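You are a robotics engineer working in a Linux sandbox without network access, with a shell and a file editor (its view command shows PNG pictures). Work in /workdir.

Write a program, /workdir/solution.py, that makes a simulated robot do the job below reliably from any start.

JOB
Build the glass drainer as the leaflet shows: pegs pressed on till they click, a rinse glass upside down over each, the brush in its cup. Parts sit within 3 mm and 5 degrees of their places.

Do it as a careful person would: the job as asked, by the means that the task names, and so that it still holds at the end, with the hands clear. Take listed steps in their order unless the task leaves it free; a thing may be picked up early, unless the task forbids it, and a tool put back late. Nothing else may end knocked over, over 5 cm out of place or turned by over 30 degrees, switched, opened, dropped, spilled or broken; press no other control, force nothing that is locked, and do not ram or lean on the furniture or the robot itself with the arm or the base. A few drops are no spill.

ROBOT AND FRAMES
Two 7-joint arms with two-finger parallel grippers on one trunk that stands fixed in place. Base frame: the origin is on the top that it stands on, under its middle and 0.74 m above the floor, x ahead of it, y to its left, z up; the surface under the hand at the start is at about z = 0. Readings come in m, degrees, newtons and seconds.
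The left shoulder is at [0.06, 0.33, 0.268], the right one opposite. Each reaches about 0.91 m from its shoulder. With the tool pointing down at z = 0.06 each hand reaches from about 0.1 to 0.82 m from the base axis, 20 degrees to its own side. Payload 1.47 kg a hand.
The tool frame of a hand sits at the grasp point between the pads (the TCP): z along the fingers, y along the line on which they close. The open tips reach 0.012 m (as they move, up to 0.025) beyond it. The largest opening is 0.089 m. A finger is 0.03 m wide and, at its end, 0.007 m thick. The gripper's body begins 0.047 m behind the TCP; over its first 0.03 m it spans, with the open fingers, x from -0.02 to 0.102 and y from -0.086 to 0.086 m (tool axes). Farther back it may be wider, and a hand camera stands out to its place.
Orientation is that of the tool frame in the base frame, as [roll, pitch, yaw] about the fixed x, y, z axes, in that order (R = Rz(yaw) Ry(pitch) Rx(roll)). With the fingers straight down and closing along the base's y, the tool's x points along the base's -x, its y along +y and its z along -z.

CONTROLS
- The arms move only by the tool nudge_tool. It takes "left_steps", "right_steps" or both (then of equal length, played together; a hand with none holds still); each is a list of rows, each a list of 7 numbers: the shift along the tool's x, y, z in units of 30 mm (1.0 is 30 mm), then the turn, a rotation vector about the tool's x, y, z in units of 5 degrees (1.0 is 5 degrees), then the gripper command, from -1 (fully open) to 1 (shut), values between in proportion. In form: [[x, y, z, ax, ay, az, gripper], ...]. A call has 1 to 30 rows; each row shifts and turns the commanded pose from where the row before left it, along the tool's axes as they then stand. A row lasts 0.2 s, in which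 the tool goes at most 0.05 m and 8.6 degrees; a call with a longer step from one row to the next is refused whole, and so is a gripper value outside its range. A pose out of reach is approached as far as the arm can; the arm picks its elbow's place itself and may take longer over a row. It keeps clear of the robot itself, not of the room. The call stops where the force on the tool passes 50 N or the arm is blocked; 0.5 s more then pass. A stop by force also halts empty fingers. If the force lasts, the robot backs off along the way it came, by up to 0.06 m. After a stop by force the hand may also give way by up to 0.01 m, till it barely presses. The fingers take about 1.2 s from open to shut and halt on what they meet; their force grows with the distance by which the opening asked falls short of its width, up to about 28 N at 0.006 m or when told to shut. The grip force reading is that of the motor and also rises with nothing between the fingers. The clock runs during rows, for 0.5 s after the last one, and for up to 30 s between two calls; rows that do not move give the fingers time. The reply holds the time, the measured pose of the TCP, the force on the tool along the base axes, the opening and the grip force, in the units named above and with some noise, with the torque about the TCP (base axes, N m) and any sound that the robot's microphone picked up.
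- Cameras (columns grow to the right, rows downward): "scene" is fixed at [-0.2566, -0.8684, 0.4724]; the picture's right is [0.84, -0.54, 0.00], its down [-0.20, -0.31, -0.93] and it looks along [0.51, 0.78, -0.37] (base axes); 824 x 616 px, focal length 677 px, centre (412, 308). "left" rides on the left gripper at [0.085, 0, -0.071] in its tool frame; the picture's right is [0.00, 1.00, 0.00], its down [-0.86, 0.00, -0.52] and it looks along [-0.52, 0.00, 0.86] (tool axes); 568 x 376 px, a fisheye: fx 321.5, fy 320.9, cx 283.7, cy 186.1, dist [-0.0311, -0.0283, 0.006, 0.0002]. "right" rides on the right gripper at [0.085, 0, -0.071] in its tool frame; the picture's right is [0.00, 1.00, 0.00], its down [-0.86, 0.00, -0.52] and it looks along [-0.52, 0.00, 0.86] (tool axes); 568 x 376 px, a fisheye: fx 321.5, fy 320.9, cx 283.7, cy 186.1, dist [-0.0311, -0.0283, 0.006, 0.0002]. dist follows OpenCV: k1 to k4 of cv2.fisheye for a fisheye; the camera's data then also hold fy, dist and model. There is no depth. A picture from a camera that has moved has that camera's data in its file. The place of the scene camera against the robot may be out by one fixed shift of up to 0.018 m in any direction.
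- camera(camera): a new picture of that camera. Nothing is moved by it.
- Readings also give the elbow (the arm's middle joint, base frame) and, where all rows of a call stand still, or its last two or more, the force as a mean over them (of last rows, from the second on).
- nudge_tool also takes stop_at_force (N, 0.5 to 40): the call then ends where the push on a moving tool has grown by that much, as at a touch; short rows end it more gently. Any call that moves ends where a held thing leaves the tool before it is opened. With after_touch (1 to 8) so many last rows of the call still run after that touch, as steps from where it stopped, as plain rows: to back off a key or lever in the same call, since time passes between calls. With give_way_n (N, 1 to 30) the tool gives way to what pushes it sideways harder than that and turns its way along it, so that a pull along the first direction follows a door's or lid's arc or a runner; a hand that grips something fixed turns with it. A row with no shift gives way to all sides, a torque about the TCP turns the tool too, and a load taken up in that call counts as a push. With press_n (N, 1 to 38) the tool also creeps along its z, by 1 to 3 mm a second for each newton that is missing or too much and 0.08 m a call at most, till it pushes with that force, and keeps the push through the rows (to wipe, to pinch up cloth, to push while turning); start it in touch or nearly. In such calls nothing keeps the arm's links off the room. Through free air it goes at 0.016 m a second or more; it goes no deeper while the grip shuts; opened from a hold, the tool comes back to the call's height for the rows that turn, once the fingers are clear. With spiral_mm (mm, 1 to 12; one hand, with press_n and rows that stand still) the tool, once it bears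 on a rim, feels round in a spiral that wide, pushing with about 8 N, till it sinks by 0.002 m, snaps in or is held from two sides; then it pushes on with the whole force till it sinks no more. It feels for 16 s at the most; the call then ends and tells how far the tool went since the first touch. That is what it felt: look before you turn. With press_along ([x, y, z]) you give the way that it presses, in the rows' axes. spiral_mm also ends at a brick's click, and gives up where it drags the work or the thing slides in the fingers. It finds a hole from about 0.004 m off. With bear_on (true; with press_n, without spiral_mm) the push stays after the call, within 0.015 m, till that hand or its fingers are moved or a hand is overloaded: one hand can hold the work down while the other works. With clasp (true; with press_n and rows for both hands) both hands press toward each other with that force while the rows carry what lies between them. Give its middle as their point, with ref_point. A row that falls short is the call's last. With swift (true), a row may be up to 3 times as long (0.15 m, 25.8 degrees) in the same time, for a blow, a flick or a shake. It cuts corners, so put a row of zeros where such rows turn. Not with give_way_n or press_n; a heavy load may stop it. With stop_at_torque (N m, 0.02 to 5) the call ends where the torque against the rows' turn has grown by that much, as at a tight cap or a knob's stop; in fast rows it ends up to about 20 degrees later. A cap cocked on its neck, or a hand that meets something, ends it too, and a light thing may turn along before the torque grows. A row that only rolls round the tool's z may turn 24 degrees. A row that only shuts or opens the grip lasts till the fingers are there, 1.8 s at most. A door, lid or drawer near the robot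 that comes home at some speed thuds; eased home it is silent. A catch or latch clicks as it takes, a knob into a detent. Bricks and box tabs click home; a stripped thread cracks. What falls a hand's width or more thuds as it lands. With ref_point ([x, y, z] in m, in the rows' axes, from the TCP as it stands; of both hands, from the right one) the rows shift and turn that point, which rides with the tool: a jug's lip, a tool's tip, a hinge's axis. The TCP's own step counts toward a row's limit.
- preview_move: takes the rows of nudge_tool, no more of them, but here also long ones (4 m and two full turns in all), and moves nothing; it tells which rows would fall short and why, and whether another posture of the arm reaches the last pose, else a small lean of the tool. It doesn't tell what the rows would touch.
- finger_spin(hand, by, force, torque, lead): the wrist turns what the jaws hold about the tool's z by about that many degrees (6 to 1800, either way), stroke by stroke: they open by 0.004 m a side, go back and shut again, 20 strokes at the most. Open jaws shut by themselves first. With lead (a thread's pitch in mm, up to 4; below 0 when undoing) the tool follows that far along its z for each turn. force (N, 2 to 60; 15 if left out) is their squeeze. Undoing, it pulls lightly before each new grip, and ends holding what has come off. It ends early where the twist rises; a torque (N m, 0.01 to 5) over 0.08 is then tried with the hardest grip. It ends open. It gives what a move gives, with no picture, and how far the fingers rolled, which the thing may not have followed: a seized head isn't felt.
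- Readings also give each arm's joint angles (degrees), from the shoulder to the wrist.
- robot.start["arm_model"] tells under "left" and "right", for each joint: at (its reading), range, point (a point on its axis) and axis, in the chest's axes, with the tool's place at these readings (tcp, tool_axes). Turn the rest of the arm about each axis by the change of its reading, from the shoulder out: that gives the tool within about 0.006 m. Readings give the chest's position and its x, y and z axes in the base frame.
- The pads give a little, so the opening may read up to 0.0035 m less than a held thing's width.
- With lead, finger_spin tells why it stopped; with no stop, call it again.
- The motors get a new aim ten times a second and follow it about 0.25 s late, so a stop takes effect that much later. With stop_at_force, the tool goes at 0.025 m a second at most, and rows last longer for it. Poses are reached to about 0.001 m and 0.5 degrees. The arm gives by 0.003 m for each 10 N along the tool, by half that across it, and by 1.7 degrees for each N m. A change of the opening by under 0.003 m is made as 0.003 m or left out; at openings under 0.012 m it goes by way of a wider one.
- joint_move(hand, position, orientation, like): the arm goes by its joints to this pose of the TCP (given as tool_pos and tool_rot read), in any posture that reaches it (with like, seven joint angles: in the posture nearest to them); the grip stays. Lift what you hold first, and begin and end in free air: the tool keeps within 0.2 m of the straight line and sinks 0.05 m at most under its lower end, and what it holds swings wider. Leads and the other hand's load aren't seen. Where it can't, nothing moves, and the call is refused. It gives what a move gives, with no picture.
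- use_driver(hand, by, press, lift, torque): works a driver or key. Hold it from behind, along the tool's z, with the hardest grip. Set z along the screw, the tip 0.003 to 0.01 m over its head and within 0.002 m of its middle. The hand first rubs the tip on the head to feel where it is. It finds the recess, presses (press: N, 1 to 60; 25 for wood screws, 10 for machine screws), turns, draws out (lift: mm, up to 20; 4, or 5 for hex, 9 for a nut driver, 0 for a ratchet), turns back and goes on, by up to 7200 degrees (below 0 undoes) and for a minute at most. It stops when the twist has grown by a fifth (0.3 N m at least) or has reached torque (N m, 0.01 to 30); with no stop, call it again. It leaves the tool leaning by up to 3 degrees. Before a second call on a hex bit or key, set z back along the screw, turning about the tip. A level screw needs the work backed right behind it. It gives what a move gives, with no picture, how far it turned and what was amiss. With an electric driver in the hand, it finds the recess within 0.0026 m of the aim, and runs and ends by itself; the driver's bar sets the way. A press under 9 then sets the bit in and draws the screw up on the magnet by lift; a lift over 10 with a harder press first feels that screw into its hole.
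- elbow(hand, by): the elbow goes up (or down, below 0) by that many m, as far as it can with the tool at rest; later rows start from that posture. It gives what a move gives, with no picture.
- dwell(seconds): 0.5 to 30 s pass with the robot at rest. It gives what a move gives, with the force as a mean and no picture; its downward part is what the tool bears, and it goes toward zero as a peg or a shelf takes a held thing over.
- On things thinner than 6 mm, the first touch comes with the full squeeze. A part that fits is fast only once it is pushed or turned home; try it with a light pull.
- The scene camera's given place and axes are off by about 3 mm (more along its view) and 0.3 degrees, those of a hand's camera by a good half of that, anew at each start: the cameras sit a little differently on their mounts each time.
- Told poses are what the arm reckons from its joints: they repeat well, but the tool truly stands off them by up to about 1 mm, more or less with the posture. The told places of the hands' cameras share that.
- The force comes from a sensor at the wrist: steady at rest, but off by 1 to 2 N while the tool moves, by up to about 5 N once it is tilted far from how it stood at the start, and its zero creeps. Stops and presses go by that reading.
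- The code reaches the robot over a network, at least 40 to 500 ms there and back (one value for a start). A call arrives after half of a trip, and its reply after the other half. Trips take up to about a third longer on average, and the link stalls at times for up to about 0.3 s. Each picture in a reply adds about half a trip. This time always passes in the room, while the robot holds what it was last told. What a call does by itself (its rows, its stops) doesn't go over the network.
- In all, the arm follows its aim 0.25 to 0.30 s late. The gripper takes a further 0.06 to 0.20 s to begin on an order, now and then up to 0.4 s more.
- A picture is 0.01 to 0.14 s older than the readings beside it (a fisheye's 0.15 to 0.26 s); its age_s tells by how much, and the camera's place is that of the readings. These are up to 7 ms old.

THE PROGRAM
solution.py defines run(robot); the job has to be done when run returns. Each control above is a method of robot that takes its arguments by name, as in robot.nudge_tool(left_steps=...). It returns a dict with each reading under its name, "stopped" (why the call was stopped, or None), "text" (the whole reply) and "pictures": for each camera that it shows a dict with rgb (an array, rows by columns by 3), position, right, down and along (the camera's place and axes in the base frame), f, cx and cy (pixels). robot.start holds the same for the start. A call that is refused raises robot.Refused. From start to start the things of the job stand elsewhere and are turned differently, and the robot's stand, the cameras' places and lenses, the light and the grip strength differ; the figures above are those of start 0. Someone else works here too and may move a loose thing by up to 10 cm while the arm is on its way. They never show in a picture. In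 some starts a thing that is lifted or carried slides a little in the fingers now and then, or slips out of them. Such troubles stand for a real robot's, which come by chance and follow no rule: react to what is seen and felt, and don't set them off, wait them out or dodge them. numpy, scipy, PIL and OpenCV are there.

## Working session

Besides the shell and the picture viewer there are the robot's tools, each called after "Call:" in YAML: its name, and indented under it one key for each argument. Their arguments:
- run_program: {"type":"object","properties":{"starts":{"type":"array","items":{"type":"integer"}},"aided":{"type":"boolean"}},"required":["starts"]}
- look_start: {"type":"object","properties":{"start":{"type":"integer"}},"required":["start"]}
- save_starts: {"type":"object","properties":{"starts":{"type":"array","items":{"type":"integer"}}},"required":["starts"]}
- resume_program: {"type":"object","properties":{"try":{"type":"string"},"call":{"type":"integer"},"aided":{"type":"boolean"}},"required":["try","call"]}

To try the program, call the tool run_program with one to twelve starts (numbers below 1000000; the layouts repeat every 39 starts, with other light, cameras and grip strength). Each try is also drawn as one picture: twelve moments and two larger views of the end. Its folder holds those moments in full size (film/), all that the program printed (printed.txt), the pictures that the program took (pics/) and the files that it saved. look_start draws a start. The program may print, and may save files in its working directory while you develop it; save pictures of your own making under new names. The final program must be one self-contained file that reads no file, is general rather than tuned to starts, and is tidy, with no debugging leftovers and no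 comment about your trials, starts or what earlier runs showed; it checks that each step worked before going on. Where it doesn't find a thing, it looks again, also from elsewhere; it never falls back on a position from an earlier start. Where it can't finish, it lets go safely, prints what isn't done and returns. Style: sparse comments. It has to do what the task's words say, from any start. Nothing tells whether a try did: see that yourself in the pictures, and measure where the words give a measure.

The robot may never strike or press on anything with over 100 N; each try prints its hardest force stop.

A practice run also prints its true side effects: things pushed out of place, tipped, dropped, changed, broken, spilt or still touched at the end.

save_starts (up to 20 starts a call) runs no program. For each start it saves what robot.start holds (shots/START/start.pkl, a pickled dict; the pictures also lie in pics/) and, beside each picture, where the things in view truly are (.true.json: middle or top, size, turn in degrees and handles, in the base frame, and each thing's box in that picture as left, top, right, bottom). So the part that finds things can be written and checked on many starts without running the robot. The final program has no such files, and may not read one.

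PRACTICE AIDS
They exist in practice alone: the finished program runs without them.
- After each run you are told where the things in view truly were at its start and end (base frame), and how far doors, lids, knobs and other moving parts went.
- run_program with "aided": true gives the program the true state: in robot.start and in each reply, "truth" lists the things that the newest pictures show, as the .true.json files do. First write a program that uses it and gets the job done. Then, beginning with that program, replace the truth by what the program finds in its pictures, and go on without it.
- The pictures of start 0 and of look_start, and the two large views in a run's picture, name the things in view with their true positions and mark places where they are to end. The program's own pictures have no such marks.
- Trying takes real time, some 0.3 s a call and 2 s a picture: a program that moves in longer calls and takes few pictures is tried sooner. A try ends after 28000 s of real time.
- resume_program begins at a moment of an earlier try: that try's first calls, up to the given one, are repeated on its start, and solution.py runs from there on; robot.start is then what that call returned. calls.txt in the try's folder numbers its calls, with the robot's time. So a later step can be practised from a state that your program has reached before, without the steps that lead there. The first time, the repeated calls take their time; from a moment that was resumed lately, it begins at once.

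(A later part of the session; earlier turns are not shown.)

```bash
cd /workdir; cat src/55_ways.py src/65_body.py
```

```text
# ---------------------------------------------------------------- ways to get a part to its seat

HOVER = 0.075
UPRIGHT = {"pan": 0, "peg": 0, "glass": 180, "brush": 0}


def symmetries(kind, rest):
    if kind == "pan":
        return turn(2, np.array([0, 180]))
    return turn(2, np.arange(0, 360, 15) if rest in (0, 180) else np.zeros(1))


def load_balls(kind, G):
    """Balls of a part in the tool's frame, where G is the tool's pose in the part's."""
    return move_balls(inv(G)[None], BALLS[kind])[0]


def release_opening(width):
    return min(width + 0.014, FULL_OPENING)


class Way:
    """Who takes a part and how, and what follows: a seat, a hand-over and a seat, or a stop on the bench."""

    def __init__(self, thing, hand, grip, pick, cost, seat=None, second=None, stop=None):
        self.thing, self.hand, self.grip, self.pick, self.cost = thing, hand, grip, pick, cost
        self.seat, self.second, self.stop = seat, second, stop


class Planner:
    def __init__(self, world):
        self.world = world
        self.rng = np.random.default_rng(0)
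        self.refused = []

    def allowed(self, hand, found):
        def bad(reach):
            return any(h == hand and effort(q, reach.q_hover) < 0.25 for h, q in self.refused)
        return [reach for reach in found if not bad(reach)]

    def best(self, space, T, back, costs=0.0, near=None, count=1):
        spare = 2 * len(self.refused)
        return self.allowed(space.hand, reaches(space, T, back, costs, near, count + spare, each=1 + spare))[:count]

    def picks(self, thing, hand, grip, skip=(), near=None, count=1):
        T = thing.T @ symmetries(thing.kind, thing.rest) @ grip.T
        back = HOVER * unit(Z - T[:, :3, 2] * (thing.kind != "pan"))
        space = Space(self.world, hand, grip.opening, skip=(thing, *skip))
        return self.best(space, T, back, near=near, count=count)

    def placings(self, thing, hand, G, width, seat, skip=(), near=None, count=1):
        T = self.world.base.T @ SEATS[thing.kind][seat] @ symmetries(thing.kind, 0) @ G
        under = [t for t in self.world.things if thing.kind == "glass" and t.kind == "peg" and t.seat == seat]
        if thing.kind == "pan":
            under = [self.world.base]
        space = Space(self.world, hand, release_opening(width), skip=(thing, *under, *skip))
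        return self.best(space, T, (0.085 if thing.kind == "glass" else 0.06) * Z, near=near, count=count)

    def meetings(self, thing, giver, G, width, grip, skip=(), count=1):
        """Pairs of reaches at which the other hand can take a part from the giver with this grip."""
        taker, n = other(giver), 500
        place = self.rng.uniform((0.2, -0.2, 0.14), (0.48, 0.2, 0.3), (n, 3))
        yaw = heading(SHOULDER[giver] - SHOULDER[taker]) + self.rng.uniform(-60, 60, n)
        roll = self.rng.uniform(0, 360, n)
        taking = pose(place) @ turn(2, yaw) @ turn(1, self.rng.uniform(45, 135, n)) @ turn(2, roll)
        opening = release_opening(width)
        rolls = [turn(2, heading(G[:3, 1]) - heading(grip.T[:3, 1]) + a) @ grip.T for a in (90, -90)]
        rolls = [S for S in rolls if min(
            ball_gaps(move_balls(G[None], hand_balls(a)), move_balls(S[None], hand_balls(b))).min()
            for a, b in ((width, grip.opening), (width, grip.width), (opening, grip.width))) > 0.004]
        if not rolls:
            return []
        giving = taking @ inv(np.array(rolls)[np.arange(n) % len(rolls)]) @ G
        cost = 4 * place[:, 2] + 1.0 * (1 - abs(giving[:, 2, 1])) * (1 - giving[:, 2, 2] ** 2)
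        for hand, T in ((giver, giving), (taker, taking)):
            index, q = postures(hand, T, 8.0, 15)
            least = np.full(n, np.inf)
            np.minimum.at(least, index, strain(q))
            cost += least
        skip, found = (thing, *skip), []
        for i in np.argsort(cost)[:60]:
            if not np.isfinite(cost[i]) or len(found) >= count:
                break
            space = Space(self.world, giver, opening, skip=skip)
            for give in self.best(space, giving[i:i + 1], -0.06 * giving[i, :3, 2]):
                arm = link_balls(giver, link_poses(giver, np.array([give.q, give.q_hover]))).reshape(-1, 4)
                space = Space(self.world, taker, grip.opening, skip=skip, neighbour=arm)
                loaded = Space(self.world, giver, width, load_balls(thing.kind, G), skip)
                for take in self.best(space, taking[i:i + 1], -0.07 * taking[i, :3, 2]):
                    if min(space.room(take.q[None])[0], loaded.room(give.q[None])[0]) > TRAVEL_ROOM:
                        found.append((give, take))
        return found

    def stops(self, thing, hand, G, width, rest, skip=(), near=None, count=4):
        """Ways to set a held part down on a free spot in this rest: (reach, pose of the part)."""
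        kind, skip = thing.kind, (thing, *skip)
        spots, room = self.world.spots(skip)
        span = np.array([norm(spots - SHOULDER[h][:2], axis=1) for h in (hand, other(hand))])
        weight = {"glass": 1.0, "pan": 0.5}.get(kind, 0.15)
        cost = 40 * np.maximum(0, 0.12 - room) + 10 * np.maximum(0, abs(span[0] - 0.45) - 0.13)
        cost += 10 * weight * np.maximum(0, abs(span[1] - 0.45) - 0.13)
        cost[room < (0.13 if kind == "pan" else 0.07)] = np.inf
        space = Space(self.world, hand, release_opening(width), skip=skip)
        found = []
        for _ in range(10):
            k = int(np.argmin(cost))
            if not np.isfinite(cost[k]) or len(found) >= count:
                break
            final = resting(kind, rest, spots[k])
            if rest in (0, 180):
                final = final @ turn(2, -heading(G[:3, 1]) + 90)
            poses, costs = [], []
            slant = (0, 10, 18) if kind == "peg" and rest == 0 and lean(G @ DOWN) > 40 else (0,)
            for s, yaw in itertools.product(slant, range(0, 360, 15)):
                pivot = pose([*spots[k], 0])
                T = pivot @ turn(2, yaw) @ inv(pivot) @ final
                T = T @ spin(rad(s) * unit(np.cross(-G[:3, 2], Z))) if s else T
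                poses.append(pose(-lowest(kind, T) * Z) @ T)
                costs.append(s / 12)
            for reach in self.best(space, np.array(poses) @ G, 0.06 * Z, np.array(costs), near):
                reach.cost += cost[k]
                P = poses[reach.index]
                found.append((reach, resting(kind, rest, spots[k], heading(P[:3, 1]) - 90)))
            cost[norm(spots - spots[k], axis=1) < 0.09] = np.inf
        return sorted(found, key=lambda f: f[0].cost)

    def takings(self, thing, skip):
        found = []
        for hand in HANDS:
            mine = []
            for grip in sorted(GRIPS[thing.kind, thing.rest], key=lambda g: g.cost):
                if len(mine) >= 4 and thing.rest in (0, 180):
                    break
                mine += [Way(thing, hand, grip, r, r.cost + grip.cost) for r in self.picks(thing, hand, grip, skip)]
            found += mine
        return sorted(found, key=lambda way: way.cost)

    def finish(self, thing, takings, seat, skip):
        """The best way to the seat that needs no stop."""
        kind, found = thing.kind, []
        if thing.rest == UPRIGHT[kind]:
            for way in takings:
                if not found or way.cost + way.grip.cost < min(w.cost for w in found):
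                    for put in self.placings(thing, way.hand, way.grip.T, way.grip.width, seat, skip):
                        cost = way.cost + put.cost + way.grip.cost
                        found.append(Way(thing, way.hand, way.grip, way.pick, cost, seat))
        elif kind in ("glass", "brush"):
            for hand in HANDS:
                mine = [way for way in takings if way.hand == hand]
                puts = [(put.cost + 2 * grip.cost, grip) for grip in GRIPS[kind, UPRIGHT[kind]] if mine
                        for put in self.placings(thing, other(hand), grip.T, grip.width, seat, skip)]
                pairs = [(way.cost + cost, way, grip) for way in mine for cost, grip in puts]
                for cost, way, grip in sorted(pairs, key=lambda p: p[0])[:3]:
                    if self.meetings(thing, hand, way.grip.T, way.grip.width, grip, skip):
                        found.append(Way(thing, hand, way.grip, way.pick, cost, seat, grip))
                        break
        return min(found, key=lambda way: way.cost, default=None)

    def way(self, thing, seat, stops, skip=()):
        """The best way to the seat with this many stops on the bench, or None."""
        takings = self.takings(thing, skip)
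        if not stops:
            return self.finish(thing, takings, seat, skip)
        stand = thing.kind == "peg" and thing.rest != 0 and stops == 1
        found = []
        for way in takings[:8 if stand else 3]:
            if found and way.cost > min(w.cost for w in found) - 1:
                break
            rest = 0 if stand else thing.rest
            for put, T in self.stops(thing, way.hand, way.grip.T, way.grip.width, rest, skip, count=2 if stand else 4):
                after = self.way(Thing(thing.kind, T), seat, stops - 1, (thing, *skip))
                if after:
                    cost = way.cost + put.cost + after.cost
                    found.append(Way(thing, way.hand, way.grip, way.pick, cost, stop=(put, rest)))
                    break
        return min(found, key=lambda way: way.cost, default=None)



# ---------------------------------------------------------------- moving the arms

FOLDED = rad([[0, -40, 0, 40, 0, 80, 0], [0, -15, 0, 60, 0, 75, 0], [0, -20, 0, 95, 0, 110, 0]])


class Mishap(Exception):
    pass


class Hold:
    """A part in the fingers: the tool's pose in the part's frame, and the width held."""

    def __init__(self, thing, G, width):
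        self.thing, self.G, self.width = thing, G, width


class Body:
    def __init__(self, robot):
        self.robot, self.reply = robot, robot.start
        self.asked = dict.fromkeys(HANDS, FULL_OPENING)
        self.holds = dict.fromkeys(HANDS)
        self.cameras = {hand: Camera(robot.start["pictures"][hand]) for hand in HANDS}
        self.world = World(np.concatenate([self.balls(hand) for hand in HANDS]))
        self.planner = Planner(self.world)

    def pose(self, hand):
        axes = Rotation.from_euler("xyz", self.reply[f"{hand}_tool_rot"], degrees=True)
        return pose(self.reply[f"{hand}_tool_pos"], axes.as_matrix())

    def joints(self, hand):
        return from_reading(hand, self.reply[f"{hand}_joint angles"])

    def opening(self, hand):
        return self.reply[f"{hand}_gripper_width"]

    def force(self, hand):
        return np.array(self.reply[f"{hand}_wrist_force"])

    def load(self, hand):
        hold = self.holds[hand]
        return load_balls(hold.thing.kind, hold.G) if hold else np.zeros((0, 4))

    def balls(self, hand, q=None):
        q = self.joints(hand)[None] if q is None else q
        return body_balls(hand, q, np.concatenate([hand_balls(self.opening(hand)), self.load(hand)])).reshape(-1, 4)

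    def space(self, hand, alone=False):
        neighbour = None if alone else self.balls(other(hand))
        return Space(self.world, hand, self.opening(hand), self.load(hand), neighbour=neighbour)

    def nudge(self, hand, steps, **options):
        grip = float(np.clip(1 - 2 * self.asked[hand] / FULL_OPENING, -1, 1))
        rows = [[*map(float, S[:3, 3] / 0.03), *map(float, deg(rotvec(S)) / 5), grip] for S in steps]
        self.reply = self.robot.nudge_tool(**{f"{hand}_steps": rows}, **options)
        return self.reply["stopped"]

    def fingers(self, hand, opening):
        if opening != self.asked[hand]:
            self.asked[hand] = opening
            self.nudge(hand, [np.eye(4)])

    def rest(self, seconds=0.5):
        self.reply = self.robot.dwell(seconds=seconds)

    def slide(self, hand, *goals, pace=0.025, **options):
        """Straight moves of the tool; returns why they stopped short, if they did."""
        poses = [self.pose(hand)]
        for goal in goals:
            distance, angle = gap(poses[-1], goal)
            count = int(np.clip(np.ceil(max(distance / pace, angle / 6)), 1, 30 // len(goals)))
            poses += [between(poses[-1], goal, (i + 1) / count) for i in range(count)]
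        return self.nudge(hand, [inv(a) @ b for a, b in zip(poses, poses[1:])], **options)

    def move(self, hand, *goals, **options):
        stopped = self.slide(hand, *goals, **options)
        if stopped or gap(self.pose(hand), goals[-1])[0] > 0.008:
            raise Mishap(f"the {hand} hand stopped short ({stopped})")

    def shift(self, hand, by):
        self.slide(hand, pose(by) @ self.pose(hand))

    def swing_to(self, hand, q, splits=2):
        T = tool_pose(hand, q)
        angles = Rotation.from_matrix(T[:3, :3]).as_euler("xyz", degrees=True)
        try:
            self.reply = self.robot.joint_move(hand=hand, position=T[:3, 3].tolist(),
                                               orientation=angles.tolist(), like=to_reading(hand, q).tolist())
        except self.robot.Refused:
            return splits > 0 and all(self.swing_to(hand, p, splits - 1) for p in ((self.joints(hand) + q) / 2, q))
        return not self.reply["stopped"] and abs(self.joints(hand) - q).max() < rad(20)

    def walk(self, hand, path):
        for goal in path:
            if not all(self.swing_to(hand, q) for q in legs(self.joints(hand), goal)):
                self.planner.refused.append((hand, path[-1]))
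                raise Mishap(f"the {hand} arm did not get where it was sent")

    def route(self, hand, goal, alone=False):
        return route(self.space(hand, alone), self.joints(hand), goal, self.planner.rng)

    def clear(self, hand, postures, room):
        return ball_gaps(self.balls(hand, np.array(postures)), self.balls(other(hand))).min() > room

    def travel(self, hand, goal, *then):
        """Goes to a posture through free air; the other arm gives way, also for the postures that follow."""
        path = self.route(hand, goal, alone=True)
        if path:
            swept = np.concatenate([line(a, b)[::3] for a, b in zip([self.joints(hand), *path], path)] + [[goal, *then]])
            if not self.clear(hand, swept, 0.04):
                if not self.holds[other(hand)]:
                    self.park(other(hand), self.balls(hand, swept), self.balls(hand, np.array([goal, *then])))
                path = self.route(hand, goal) if self.clear(hand, [goal], 0.01) else None
        if not path:
            self.planner.refused.append((hand, goal))
            raise Mishap(f"the {hand} arm finds no free way")
        self.walk(hand, path)

    def park(self, hand, swept, needed):
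        """Folds an arm away from the balls that the other arm will sweep and needs."""
        now = self.joints(hand)
        q = np.array([(j, *shape[1:6], now[6]) for shape in FOLDED for j in rad(np.arange(-160, 161, 10))])
        room = self.space(hand).room(q)
        balls = self.balls(hand, q).reshape(len(q), -1, 4)[:, 3:-22]
        apart = np.array([(ball_gaps(b, swept).min(), ball_gaps(b, needed).min()) for b in balls])
        cost = 0.25 * effort(q, now) + 30 * np.maximum(0, 0.05 - room)
        cost += (4 * np.maximum(0, 0.2 - apart) + 100 * np.maximum(0, 0.055 - apart)) @ (0.5, 1)
        for i in np.argsort(cost):
            path = room[i] > TRAVEL_ROOM and self.route(hand, q[i])
            if path:
                return self.walk(hand, path)

    def picture(self, hand):
        self.rest()
        return self.robot.camera(camera=hand)["pictures"][hand]

    def view(self, hand, picture, mask_load=True):
        links = link_poses(hand, self.joints(hand)[None])
        balls = [link_balls(hand, links)[0], self.balls(other(hand)), FIXTURE_BALLS]
        balls += [move_balls(links[:, 6], self.load(hand) + (0, 0, 0, 0.003))[0]] * mask_load
        return View(self.cameras[hand], picture, self.opening(hand), np.concatenate(balls))
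```

```bash
cd /workdir; cat src/60_view.py src/70_fit.py
```

```text
# ---------------------------------------------------------------- pictures

MOUNT = pose([0.08507, 0, -0.0705]) @ turn(2, 90) @ turn(0, -31.15)
RING = np.stack([np.cos(np.arange(16) * np.pi / 8), np.sin(np.arange(16) * np.pi / 8)], 1)


def sample(image, uv, outside=0.0):
    """The image's values at any array of pixel positions."""
    flat = np.clip(uv.reshape(-1, 2), -9, 9000).astype(np.float32)
    rows = np.resize(flat, (len(flat) // 1000 + 1, 1000, 2))
    out = cv2.remap(image, rows, None, cv2.INTER_LINEAR, borderValue=outside)
    return out.reshape(-1, *image.shape[2:])[:len(flat)].reshape(uv.shape[:-1] + image.shape[2:])


def disc(size):
    return cv2.getStructuringElement(cv2.MORPH_ELLIPSE, (size, size))


def soft(x):
    return np.clip(x + 0.5, 0, 1)


class Camera:
    """A hand camera: its lens, how it sits off its told place, and the chroma in which it shows the bench."""

    def __init__(self, picture):
        self.focal, self.centre = np.array([picture["f"], picture["fy"]]), np.array([picture["cx"], picture["cy"]])
        self.bend = [*picture["dist"][::-1], 1]
        self.error, self.tones = np.eye(4), []
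        rows, columns = np.shape(picture["rgb"])[:2]
        flat = (np.dstack(np.meshgrid(np.arange(columns), np.arange(rows))) - self.centre) / self.focal
        angles = np.linspace(0, 1.35, 200)
        angle = np.interp(norm(flat, axis=2), angles * np.polyval(self.bend, angles ** 2), angles)
        self.rays = np.dstack([unit(flat) * np.sin(angle)[..., None], np.cos(angle)]).astype(np.float32)

    def project(self, p):
        r = np.hypot(p[..., 0], p[..., 1]) + 1e-12
        angle = np.minimum(np.arctan2(r, p[..., 2]), 1.35)
        return p[..., :2] * (angle * np.polyval(self.bend, angle ** 2) / r)[..., None] * self.focal + self.centre

    def tone(self, chroma):
        brown = chroma[(chroma > (0.26, 0.35)).all(1) & (chroma < (0.7, 0.9)).all(1)]
        if len(brown) > 0.04 * len(chroma):
            self.tones.append(np.median(brown, 0))
        return np.median(self.tones or [(0.34, 0.51)], 0).astype(np.float32)


class View:
    """A hand camera's picture as maps of the kit's colours, with the robot's own body masked out."""

    def __init__(self, camera, picture, opening, balls):
        axes = Rotation.from_matrix(np.array([picture[k] for k in ("right", "down", "along")]).T)
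        self.camera, self.told = camera, pose(picture["position"], axes.as_matrix())
        self.rgb = cv2.GaussianBlur(np.asarray(picture["rgb"], np.float32), (0, 0), 0.7)
        log = np.log(cv2.GaussianBlur(self.rgb, (0, 0), 1.0) + 3)
        self.light, self.free = log[..., 1], np.ones(log.shape[:2], np.float32)
        self.free[:2] = self.free[-12:] = self.free[:, :2] = self.free[:, -2:] = 0
        self.mask(balls)
        self.mask(move_balls(self.told[None] @ inv(MOUNT), hand_balls(opening)[len(PALM):] + (0, 0, 0, 0.002))[0])
        chroma = log[..., :2] - log[..., 1:]
        red, yellow = np.moveaxis(chroma - camera.tone(chroma[self.free > 0][::7]), 2, 0)
        # Shade and glare on the bench move its chroma along a line; green is the way off that line.
        green = 0.35 * yellow - red
        solid, vivid = soft((green - 0.075) / 0.08), soft((green + 0.25 * yellow - 0.16) / 0.05)
        teal = soft((-yellow - 0.22) / 0.15) * soft((green - 0.35) / 0.15)
        tan = soft((green - 0.025) / 0.04) * soft((yellow - 0.04) / 0.1) * soft((0.14 - green) / 0.06)
        pale = solid * soft((0.23 - green) / 0.06)
        self.colours = {"solid": solid, "pale": pale, "cream": pale * soft((yellow + 0.3) / 0.08),
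                        "green": vivid * (1 - teal), "teal": teal, "tan": tan}

    @property
    def T(self):
        return self.told @ self.camera.error

    @property
    def eye(self):
        return self.T[:3, 3]

    def project(self, points):
        T = self.T
        return self.camera.project((points - T[:3, 3]) @ T[:3, :3])

    def mask(self, balls):
        for centre, radius in zip(apply(inv(self.T), balls[:, :3]), balls[:, 3]):
            if norm(centre) > 1.05 * radius and unit(centre)[2] > 0.1:
                across = swing(Z, centre)[:3, :2].T * np.tan(np.arcsin(radius / norm(centre)))
                outline = self.camera.project(unit(centre) + RING @ across)
                cv2.fillPoly(self.free, [np.round(outline).astype(np.int32)], 0.0)

    def shows(self, points):
        """Whether the points are in the picture and clear of the robot."""
        return sample(self.free, self.project(points)) > 0.99

    def edges(self, uv, normals, colour, bare, reach):
        """How far along each normal a thing ends, in pixels, and how plainly (0 to 1); bare: maybe against the bench."""
        t, n = np.arange(-reach - 6, reach + 7), np.arange(len(uv))
        at = uv[:, None] + t[:, None] * normals[:, None]
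        own, solid, free, rgb = (sample(m, at) for m in (self.colours[colour], self.colours["solid"], self.free, self.rgb))
        if colour != "tan":
            own = np.where((bare & (solid.min(1) < 0.3))[:, None], solid, own)
        t, free = t[3:-3], free[:, :-6] * free[:, 6:] * (abs(t[3:-3]) <= reach)
        step = np.clip(own[:, :-6] - own[:, 6:], 0, 1) * free
        best = np.argmax(step * (0.3 + own[:, 2:-4] - own[:, 4:-2]) / (1 + (t / (1.5 * reach)) ** 2), 1)
        contrast = rgb[n, best] - rgb[n, best + 6]
        slope = np.maximum(0, ((rgb[:, 2:-4] - rgb[:, 4:-2]) * contrast[:, None]).sum(2))
        weight = slope ** 3 * (abs(t - t[best, None]) <= 3) + 1e-6 * (t == t[best, None])
        return weight @ t / weight.sum(1) + 0.25, step[n, best]


# ---------------------------------------------------------------- the bench and what stands on it

CELL = 0.01
CELLS = np.dstack(np.meshgrid(np.arange(-0.9, 1.3, CELL), np.arange(-1.3, 1.3, CELL), [0.0])).reshape(260, -1, 3)
CLUTTER_HEIGHT = 0.28


def cell_of(points):
    return (points[..., :2] - CELLS[0, 0, :2]) / CELL


def hull_of(points):
    mask = np.zeros(CELLS.shape[:2], np.uint8)
    cv2.fillConvexPoly(mask, cv2.convexHull(np.round(cell_of(points)).astype(np.int32)), 1)
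    return mask


def depth_in(mask):
    return cv2.distanceTransform(mask.astype(np.uint8), cv2.DIST_L2, 5) * np.float32(CELL)


class World:
    """The things found so far. The arms stay over the bench seen, and high over whatever else hides it."""

    def __init__(self, balls):
        self.things = []
        self.wood, self.looks = np.zeros((2, *CELLS.shape[:2]))
        self.span = np.min([norm(CELLS - SHOULDER[hand] * (1, 1, 0), axis=2) for hand in HANDS], 0)
        stood = balls[:, None, :2] + (balls[:, None, 3:] + 0.02) * RING
        self.stood = np.concatenate([stood.reshape(-1, 2), CELLS[self.span < 0.2, :2]])
        self.update()

    def all(self, kind):
        return [thing for thing in self.things if thing.kind == kind]

    @property
    def base(self):
        return self.all("base")[0]

    def absorb(self, view):
        span = norm(CELLS - view.eye, axis=2)
        shown = view.shows(CELLS) & (span < 2.6 * view.eye[2])
        wood = shown & (sample(view.colours["solid"], view.project(CELLS)) < 0.2)
        _, labels, stats, _ = cv2.connectedComponentsWithStats(wood.astype(np.uint8), connectivity=4)
        worth = np.clip((0.95 - span) / 0.3, 0.1, 1)
        self.wood += worth * (wood & (stats[labels, cv2.CC_STAT_AREA] > 120))
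        self.looks += worth * shown

    def backs(self, eye, rays):
        """Whether the rays end on the bench."""
        ends = eye + rays * (eye[2] / np.maximum(-rays[..., 2:], 1e-3))
        return sample(self.bench_depth, cell_of(ends)) > 0.015

    def update(self):
        outline = np.concatenate([CELLS[self.wood > 0, :2], CELLS[self.span < 0.06, :2]])
        bench, open_side = hull_of(outline), []
        for leaflet in self.all("leaflet"):
            open_side = [CELLS[self.span < 0.2, :2] - 0.25 * leaflet.T[:2, 1]]
        room = hull_of(np.concatenate([outline, self.stood, *open_side]))
        self.known = Solids(FIXTURES + self.things).distance(CELLS + 0.003 * Z) < 0.025
        clutter = (self.wood == 0) & ~self.known & (self.span > 0.17)
        clutter = cv2.morphologyEx((clutter & (room > 0)).astype(np.uint8), cv2.MORPH_OPEN, disc(7))
        self.bench_depth, self.room_depth, self.clutter_gap = depth_in(bench), depth_in(room), depth_in(1 - clutter)

    def beyond(self, points):
        """Distance from the points to the walls and to things that are not of the kit."""
        cells = cell_of(points)
        over = np.hypot(sample(self.clutter_gap, cells), np.maximum(points[..., 2] - CLUTTER_HEIGHT, 0))
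        return np.minimum(sample(self.room_depth, cells), over)

    def inside(self, points):
        return sample(self.bench_depth, cell_of(points)) - 0.02

    def spots(self, skip):
        """Places on the bench, and the free room round each."""
        points = CELLS[::2, ::2][self.bench_depth[::2, ::2] > 0.09] + 0.01 * Z
        room = Solids(FIXTURES + [t for t in self.things if t not in skip]).distance(points)
        return points[:, :2], np.minimum(room, self.beyond(points))

    def unexplored(self):
        """How much each cell needs another look."""
        inside = self.bench_depth > 0
        edge = ~inside & (depth_in(~inside) < 0.15)
        need = inside * ~self.known * np.maximum(0, 1 - self.wood) + edge * np.maximum(0, 1 - 2 * self.looks)
        return need * (self.span < 0.85)


# ---------------------------------------------------------------- fitting shapes to pictures

ON_BENCH = np.array([0.02, 0.02, 0, 0, 0, 0.3])
IN_HAND = np.array([0.004, 0.0002, 0.003, 0.003, 0.06, 0.003])
CAMERA_PLAY = np.array([0.0012, 0.0012, 0.0015, 0.002, 0.002, 0.002])


def meet(things, eye, rays, skip=None):
    """For each ray: at what multiple of it the things are first met, and in which colour."""
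    at, colour = np.full(len(rays), np.inf), np.full(len(rays), "", "U5")
    for thing in things:
        local, turned = apply(inv(thing.T), eye), rays @ thing.T[:3, :3]
        for piece in SHAPES[thing.kind]:
            if not piece.hole and (thing, piece) != skip:
                new = piece.met(local, turned)
                colour[new < at], at = piece.colour, np.minimum(at, new)
    return at, colour


class Outline:
    """The points of a thing's outline that a view can show, and how far off the picture has them."""

    def __init__(self, view, thing, others, reach=3):
        self.view, self.whole, eye, rows = view, 0, view.eye, []
        local = apply(inv(thing.T), eye)
        for piece in SHAPES[thing.kind]:
            if piece.hole and thing.seat is not None:
                continue
            points, out = piece.outline(local, 0.014 * norm(local - piece.centre))
            points, out = apply(thing.T, points), out @ thing.T[:3, :3].T
            rays = points - eye + out * 0.009 * norm(points - eye, axis=1)[:, None]
            needed = not piece.hole and piece.colour != "tan"
            keep = np.isinf(meet([thing] * (not piece.hole), eye, rays, (thing, piece))[0])
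            self.whole += needed * keep.sum()
            keep &= view.shows(points) & view.shows(eye + rays)
            if keep.any():
                points, out, rays = points[keep], out[keep], rays[keep]
                at, colour = meet([t for t in others if t is not thing], eye, rays)
                uv = view.project(points)
                normals = (view.project(points + 1e-4 * out) - uv) / 1e-4
                offset, strength = view.edges(uv, unit(normals), piece.colour, np.isinf(at), reach)
                keep = (at > 1) & (colour != piece.colour)
                columns = points, out, norm(normals, axis=1), offset, strength, needed & np.isinf(at)
                rows.append(np.column_stack(columns)[keep])
        rows = np.concatenate(rows or [np.zeros((0, 10))])
        self.points, self.out = rows[:, :3], rows[:, 3:6]
        self.scale, self.offset, self.strength, self.bare = rows[:, 6:].T
        self.matched = (self.strength > 0.4) / (1 + (self.offset / (1.2 + 0.0012 * self.scale)) ** 2)

    def slopes(self, frame):
        """Pixels that each point moves outward for each shift along and turn about the frame's axes."""
        out = self.out @ frame[:3, :3]
        return np.hstack([out, np.cross(apply(inv(frame), self.points), out)]) * self.scale[:, None]


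class Group:
    """Things that move as one, by about this much along and about a frame's axes."""

    def __init__(self, things, frame=None, play=ON_BENCH):
        self.things, self.play = things, play
        self.frame = pose(things[0].middle) if frame is None else frame


def screw(values):
    return pose(values[:3]) @ spin(values[3:])


def fit(groups, views, others, reaches=(10, 6, 4, 3), cameras=()):
    """Moves the groups, and the given cameras on their mounts, until the outlines lie on the pictures' edges."""
    play = np.array([group.play for group in groups] + [CAMERA_PLAY] * len(cameras))
    total = np.zeros(play.shape)
    for i, camera in enumerate(cameras, len(groups)):
        total[i] = np.concatenate([camera.error[:3, 3], rotvec(camera.error)]) / CAMERA_PLAY
    total = total.ravel()
    for reach in reaches:
        rows, offsets, weights, spreads = [np.zeros((0, play.size))], [], [], []
        for (i, group), view in itertools.product(enumerate(groups), views):
            for thing in group.things:
                outline = Outline(view, thing, others, reach)
                row = np.zeros((len(outline.points), *play.shape))
                row[:, i] = outline.slopes(group.frame)
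                if view.camera in cameras:
                    row[:, len(groups) + cameras.index(view.camera)] = -outline.slopes(view.T)
                rows.append((row * play).reshape(-1, play.size))
                offsets += list(outline.offset)
                weights += list(outline.strength * (outline.strength > 0.3))
                spreads += list(np.hypot(0.8, 0.0005 * outline.scale))
        J, offsets, weights, spreads = np.concatenate(rows), np.array(offsets), np.array(weights), np.array(spreads)
        step = np.zeros(play.size)
        for width in (reach, reach / 2, 1.5, 1.5, 1.5):
            w = 0.2 * weights / spreads ** 2 / (1 + ((offsets - J @ step) / (max(width, 1.5) * spreads)) ** 2) ** 2
            step = np.linalg.solve(J.T * w @ J + np.eye(play.size), J.T * w @ offsets - total)
        total += step
        moves = [screw(values) for values in step.reshape(-1, 6) * play]
        for group, move in zip(groups, moves):
            for thing in group.things:
                thing.T = group.frame @ move @ inv(group.frame) @ thing.T
        for camera, move in zip(cameras, moves[len(groups):]):
            camera.error = camera.error @ move


def filling(view, thing, others):
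    """The share of a thing's body that a view can show, and the share of that which has its colour."""
    pieces = [piece for piece in SHAPES[thing.kind] if not piece.hole and piece.colour != "tan"]
    points = apply(thing.T, np.concatenate([piece.inner for piece in pieces]))
    shown = view.shows(points)
    shown[shown] = meet([t for t in others if t is not thing], view.eye, points[shown] - view.eye)[0] > 1
    own = sample(view.colours[pieces[0].colour], view.project(points))
    return shown.mean(), (own * shown).sum() / max(shown.sum(), 1)


# ---------------------------------------------------------------- finding things

KINDS = {"teal": ["pan"], "cream": ["base"], "green": ["glass"], "pale": ["peg", "brush"]}
GIRTH = {"pan": (0.012, 0.06), "base": (0.025, 0.075), "peg": (0.008, 0.028), "brush": (0.009, 0.028), "glass": (0.012, 0.045)}
FAR = 0.8


def plane_poses(guesses):
    return pose(guesses * (1, 1, 0)) @ turn(2, guesses[:, 2])


class Finder:
    """Keeps the world's list of things in line with the pictures."""

    def __init__(self, world):
        self.world, self.views, self.rng = world, [], np.random.default_rng(0)

    def evidence(self, view, thing):
        """How much of a thing's outline a view bears out (0 to 1); below 0 where it speaks against the thing."""
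        things, eye = self.world.things, view.eye
        shown, filled = filling(view, thing, things)
        if not shown or norm(thing.middle - eye) > FAR:
            return 0.0
        if shown > 0.35 and filled < 0.4:
            return -1.0
        outline = Outline(view, thing, things)
        due = (outline.bare > 0) & self.world.backs(eye, outline.points - eye)
        share, matched = due.sum() / max(outline.whole, 1), outline.matched[due].sum() / max(due.sum(), 1)
        return share * matched if matched > 0.6 and filled > 0.65 else -0.5 * (share > 0.35)

    def support(self, thing):
        return sum(max(0, self.evidence(v, thing)) * min(1, 0.4 / norm(thing.middle - v.eye)) ** 2 for v in self.views)

    def search(self, score, guesses, spread):
        """The place and heading (x, y, degrees) that scores best, from the guesses on."""
        for shrink in (0.25, 0.1, 0.04):
            best = guesses[np.argsort(score(plane_poses(guesses)))[-25:]]
            guesses = np.repeat(best, 16, 0) + self.rng.normal(size=(400, 3)) * (spread, spread, 60) * shrink
        return plane_poses(guesses)[np.argmax(score(plane_poses(guesses)))]

    def guess(self, view, maps, kind, rest, ray):
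        """The thing that best covers the colour met along the ray."""
        T, pieces = resting(kind, rest), [piece for piece in SHAPES[kind] if not piece.hole]
        centre, spread = apply(T, pieces[0].centre), 0.7 * pieces[0].radius
        T = pose(-centre * (1, 1, 0)) @ T

        def score(poses):
            points = [apply(T, piece.inner) @ poses[:, :3, :3].swapaxes(1, 2) + poses[:, None, :3, 3] for piece in pieces]
            return sum(piece.radius * sample(maps[piece.colour], view.project(p), 0.6).mean(1)
                       for piece, p in zip(pieces, points))

        seed = view.eye + ray * (centre[2] - view.eye[2]) / ray[2]
        return Thing(kind, self.search(score, seed + self.rng.uniform(-1, 1, (1500, 3)) * (spread, spread, 180), spread) @ T)

    def admit(self, view, guesses):
        """Adds the guess that the pictures bear out best, if any is good enough; it displaces what it overlaps."""
        things, found = self.world.things, []
        for thing in guesses:
            least = 0.1 if thing.kind in ("leaflet", "base", "pan") else 0.4
            fit([Group([thing])], [view], things)
            if self.evidence(view, thing) > least:
                fit([Group([thing])], self.views, things, (8, 4, 3))
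                support = self.support(thing) * (1.0 if thing.rest == RESTS[thing.kind][0] else 0.88)
                if support > 0.35 and self.evidence(view, thing) > least:
                    found.append((support, thing))
        if not found:
            return None
        thing = max(found, key=lambda f: f[0])[1]
        things[:] = [t for t in things if t.seat is not None or Solids([thing]).distance(t.middle) > 0] + [thing]
        return thing

    def orient(self, base):
        """Turns the base about if the dark cup is at its other end."""
        spots = lathe((BASE_TOP + 0.006, 0.01), x=CUP_X)
        ends = np.array([apply(base.T, spots), apply(base.T @ turn(2, 180), spots)])
        lights = [sample(v.light, v.project(ends)).mean(1) for v in self.views if v.shows(ends).all()]
        if sum(cup - far for cup, far in lights) > 0:
            base.T = base.T @ turn(2, 180)
        return bool(lights)

    def find_leaflet(self, view):
        world = self.world
        foot = np.array([(x, y, 0, 1) for x in np.linspace(-0.195, 0.195, 9) for y in (-0.08, 0, 0.08)]).T
        front = np.array([(x, -0.115, 0, 1) for x in np.linspace(-0.2, 0.2, 9)]).T
        sides = np.array([(x, y, 0, 1) for x in (-0.23, 0.23) for y in (-0.085, -0.05, 0, 0.06)]).T
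        wood = cv2.blur((world.wood > 0).astype(np.float32), (2, 2))

        def score(poses):
            under, before, beside = (sample(wood, cell_of((poses @ p).swapaxes(1, 2))).mean(1) for p in (foot, front, sides))
            return before + beside - 4 * under

        cells = CELLS[(world.wood == 0) & (depth_in(world.bench_depth == 0) < 0.05) & (depth_in(world.wood == 0) > 0.05)]
        if len(cells):
            guesses = self.rng.choice(cells, 12000) + self.rng.uniform(-180, 180, (12000, 1)) * Z
            T = self.search(score, guesses, 0.06)
            if score(T[None])[0] > 0.9:
                self.admit(view, [Thing("leaflet", T), Thing("leaflet", T @ turn(2, 180))])

    def discover(self, view):
        """Explains the coloured patches on the bench that no known thing accounts for."""
        eye, rays = view.eye, view.camera.rays @ view.T[:3, :3].T
        span = (eye[2] - 0.02) / np.maximum(-rays[..., 2], 1e-3)
        fresh = (view.free > 0) & (span < FAR) & self.world.backs(eye, rays)

        def strike(things):
            coarse = rays[::3, ::3]
            hit = np.isfinite(meet(things, eye, coarse.reshape(-1, 3))[0]).reshape(coarse.shape[:2])
            hit = np.kron(hit, np.ones((3, 3), np.uint8))[:fresh.shape[0], :fresh.shape[1]]
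            fresh[cv2.dilate(hit, disc(7)) > 0] = False

        strike(self.world.things)
        for colour, kinds in KINDS.items():
            tried = np.zeros(fresh.shape, np.uint8)
            for _ in range(8):
                patch = (fresh & (view.colours[colour] > 0.5)).astype(np.uint8)
                depth = cv2.distanceTransform(cv2.morphologyEx(patch, cv2.MORPH_CLOSE, disc(5)), cv2.DIST_L2, 5)
                peaks = (depth >= cv2.dilate(depth, disc(9))) & (depth > 3.5) & (tried == 0)
                girth = depth * peaks * span / view.camera.focal[0]
                row, column = np.unravel_index(girth.argmax(), girth.shape)
                if girth[row, column] < 0.008:
                    break
                cv2.circle(tried, (int(column), int(row)), int(2 * depth[row, column]), 1, -1)
                maps = {name: np.where(fresh, image, np.maximum(0.6 * view.colours["solid"], 0.6 - view.free))
                        for name, image in view.colours.items()}
                wanted = [kind for kind in kinds if GIRTH[kind][0] < girth[row, column] < GIRTH[kind][1]
                          and not (kind in ("base", "pan") and self.world.all(kind))]
                guesses = [self.guess(view, maps, kind, rest, rays[row, column]) for kind in wanted for rest in RESTS[kind]]
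                thing = self.admit(view, guesses)
                if thing:
                    strike([thing])

    def recheck(self, view, thing):
        """Refits a known thing to a view where that is close or finds it shifted; returns the evidence."""
        before, distance = thing.T, norm(thing.middle - view.eye)
        if distance > FAR or filling(view, thing, self.world.things)[0] < 0.15:
            return 0.0
        held = self.evidence(view, thing)
        fit([Group([thing])], [view], self.world.things)
        evidence = self.evidence(view, thing)
        if evidence < 0.3 or distance > 0.25 and evidence < held + 0.25:
            thing.T, evidence = before, held
        return evidence

    def digest(self, view):
        world = self.world
        self.views.append(view)
        world.absorb(view)
        world.update()
        doubted = {thing: self.recheck(view, thing) for thing in world.things}
        doubted = {thing: evidence for thing, evidence in doubted.items() if evidence < 0}
        world.things = [thing for thing in world.things if thing not in doubted]
        if not world.all("leaflet"):
            self.find_leaflet(view)
        self.discover(view)
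        for thing, evidence in doubted.items():
            if evidence > -1 and all(norm(thing.middle - t.middle) > 2 * SHAPES[t.kind][0].radius for t in world.all(thing.kind)):
                world.things.append(thing)
        world.update()

    def calibrate(self):
        """Fits all things and the cameras' places on their mounts to the pictures of a scene at rest."""
        cameras = list(dict.fromkeys(view.camera for view in self.views))
        fit([Group([thing]) for thing in self.world.things], self.views, self.world.things, (8, 4, 3), cameras)
```

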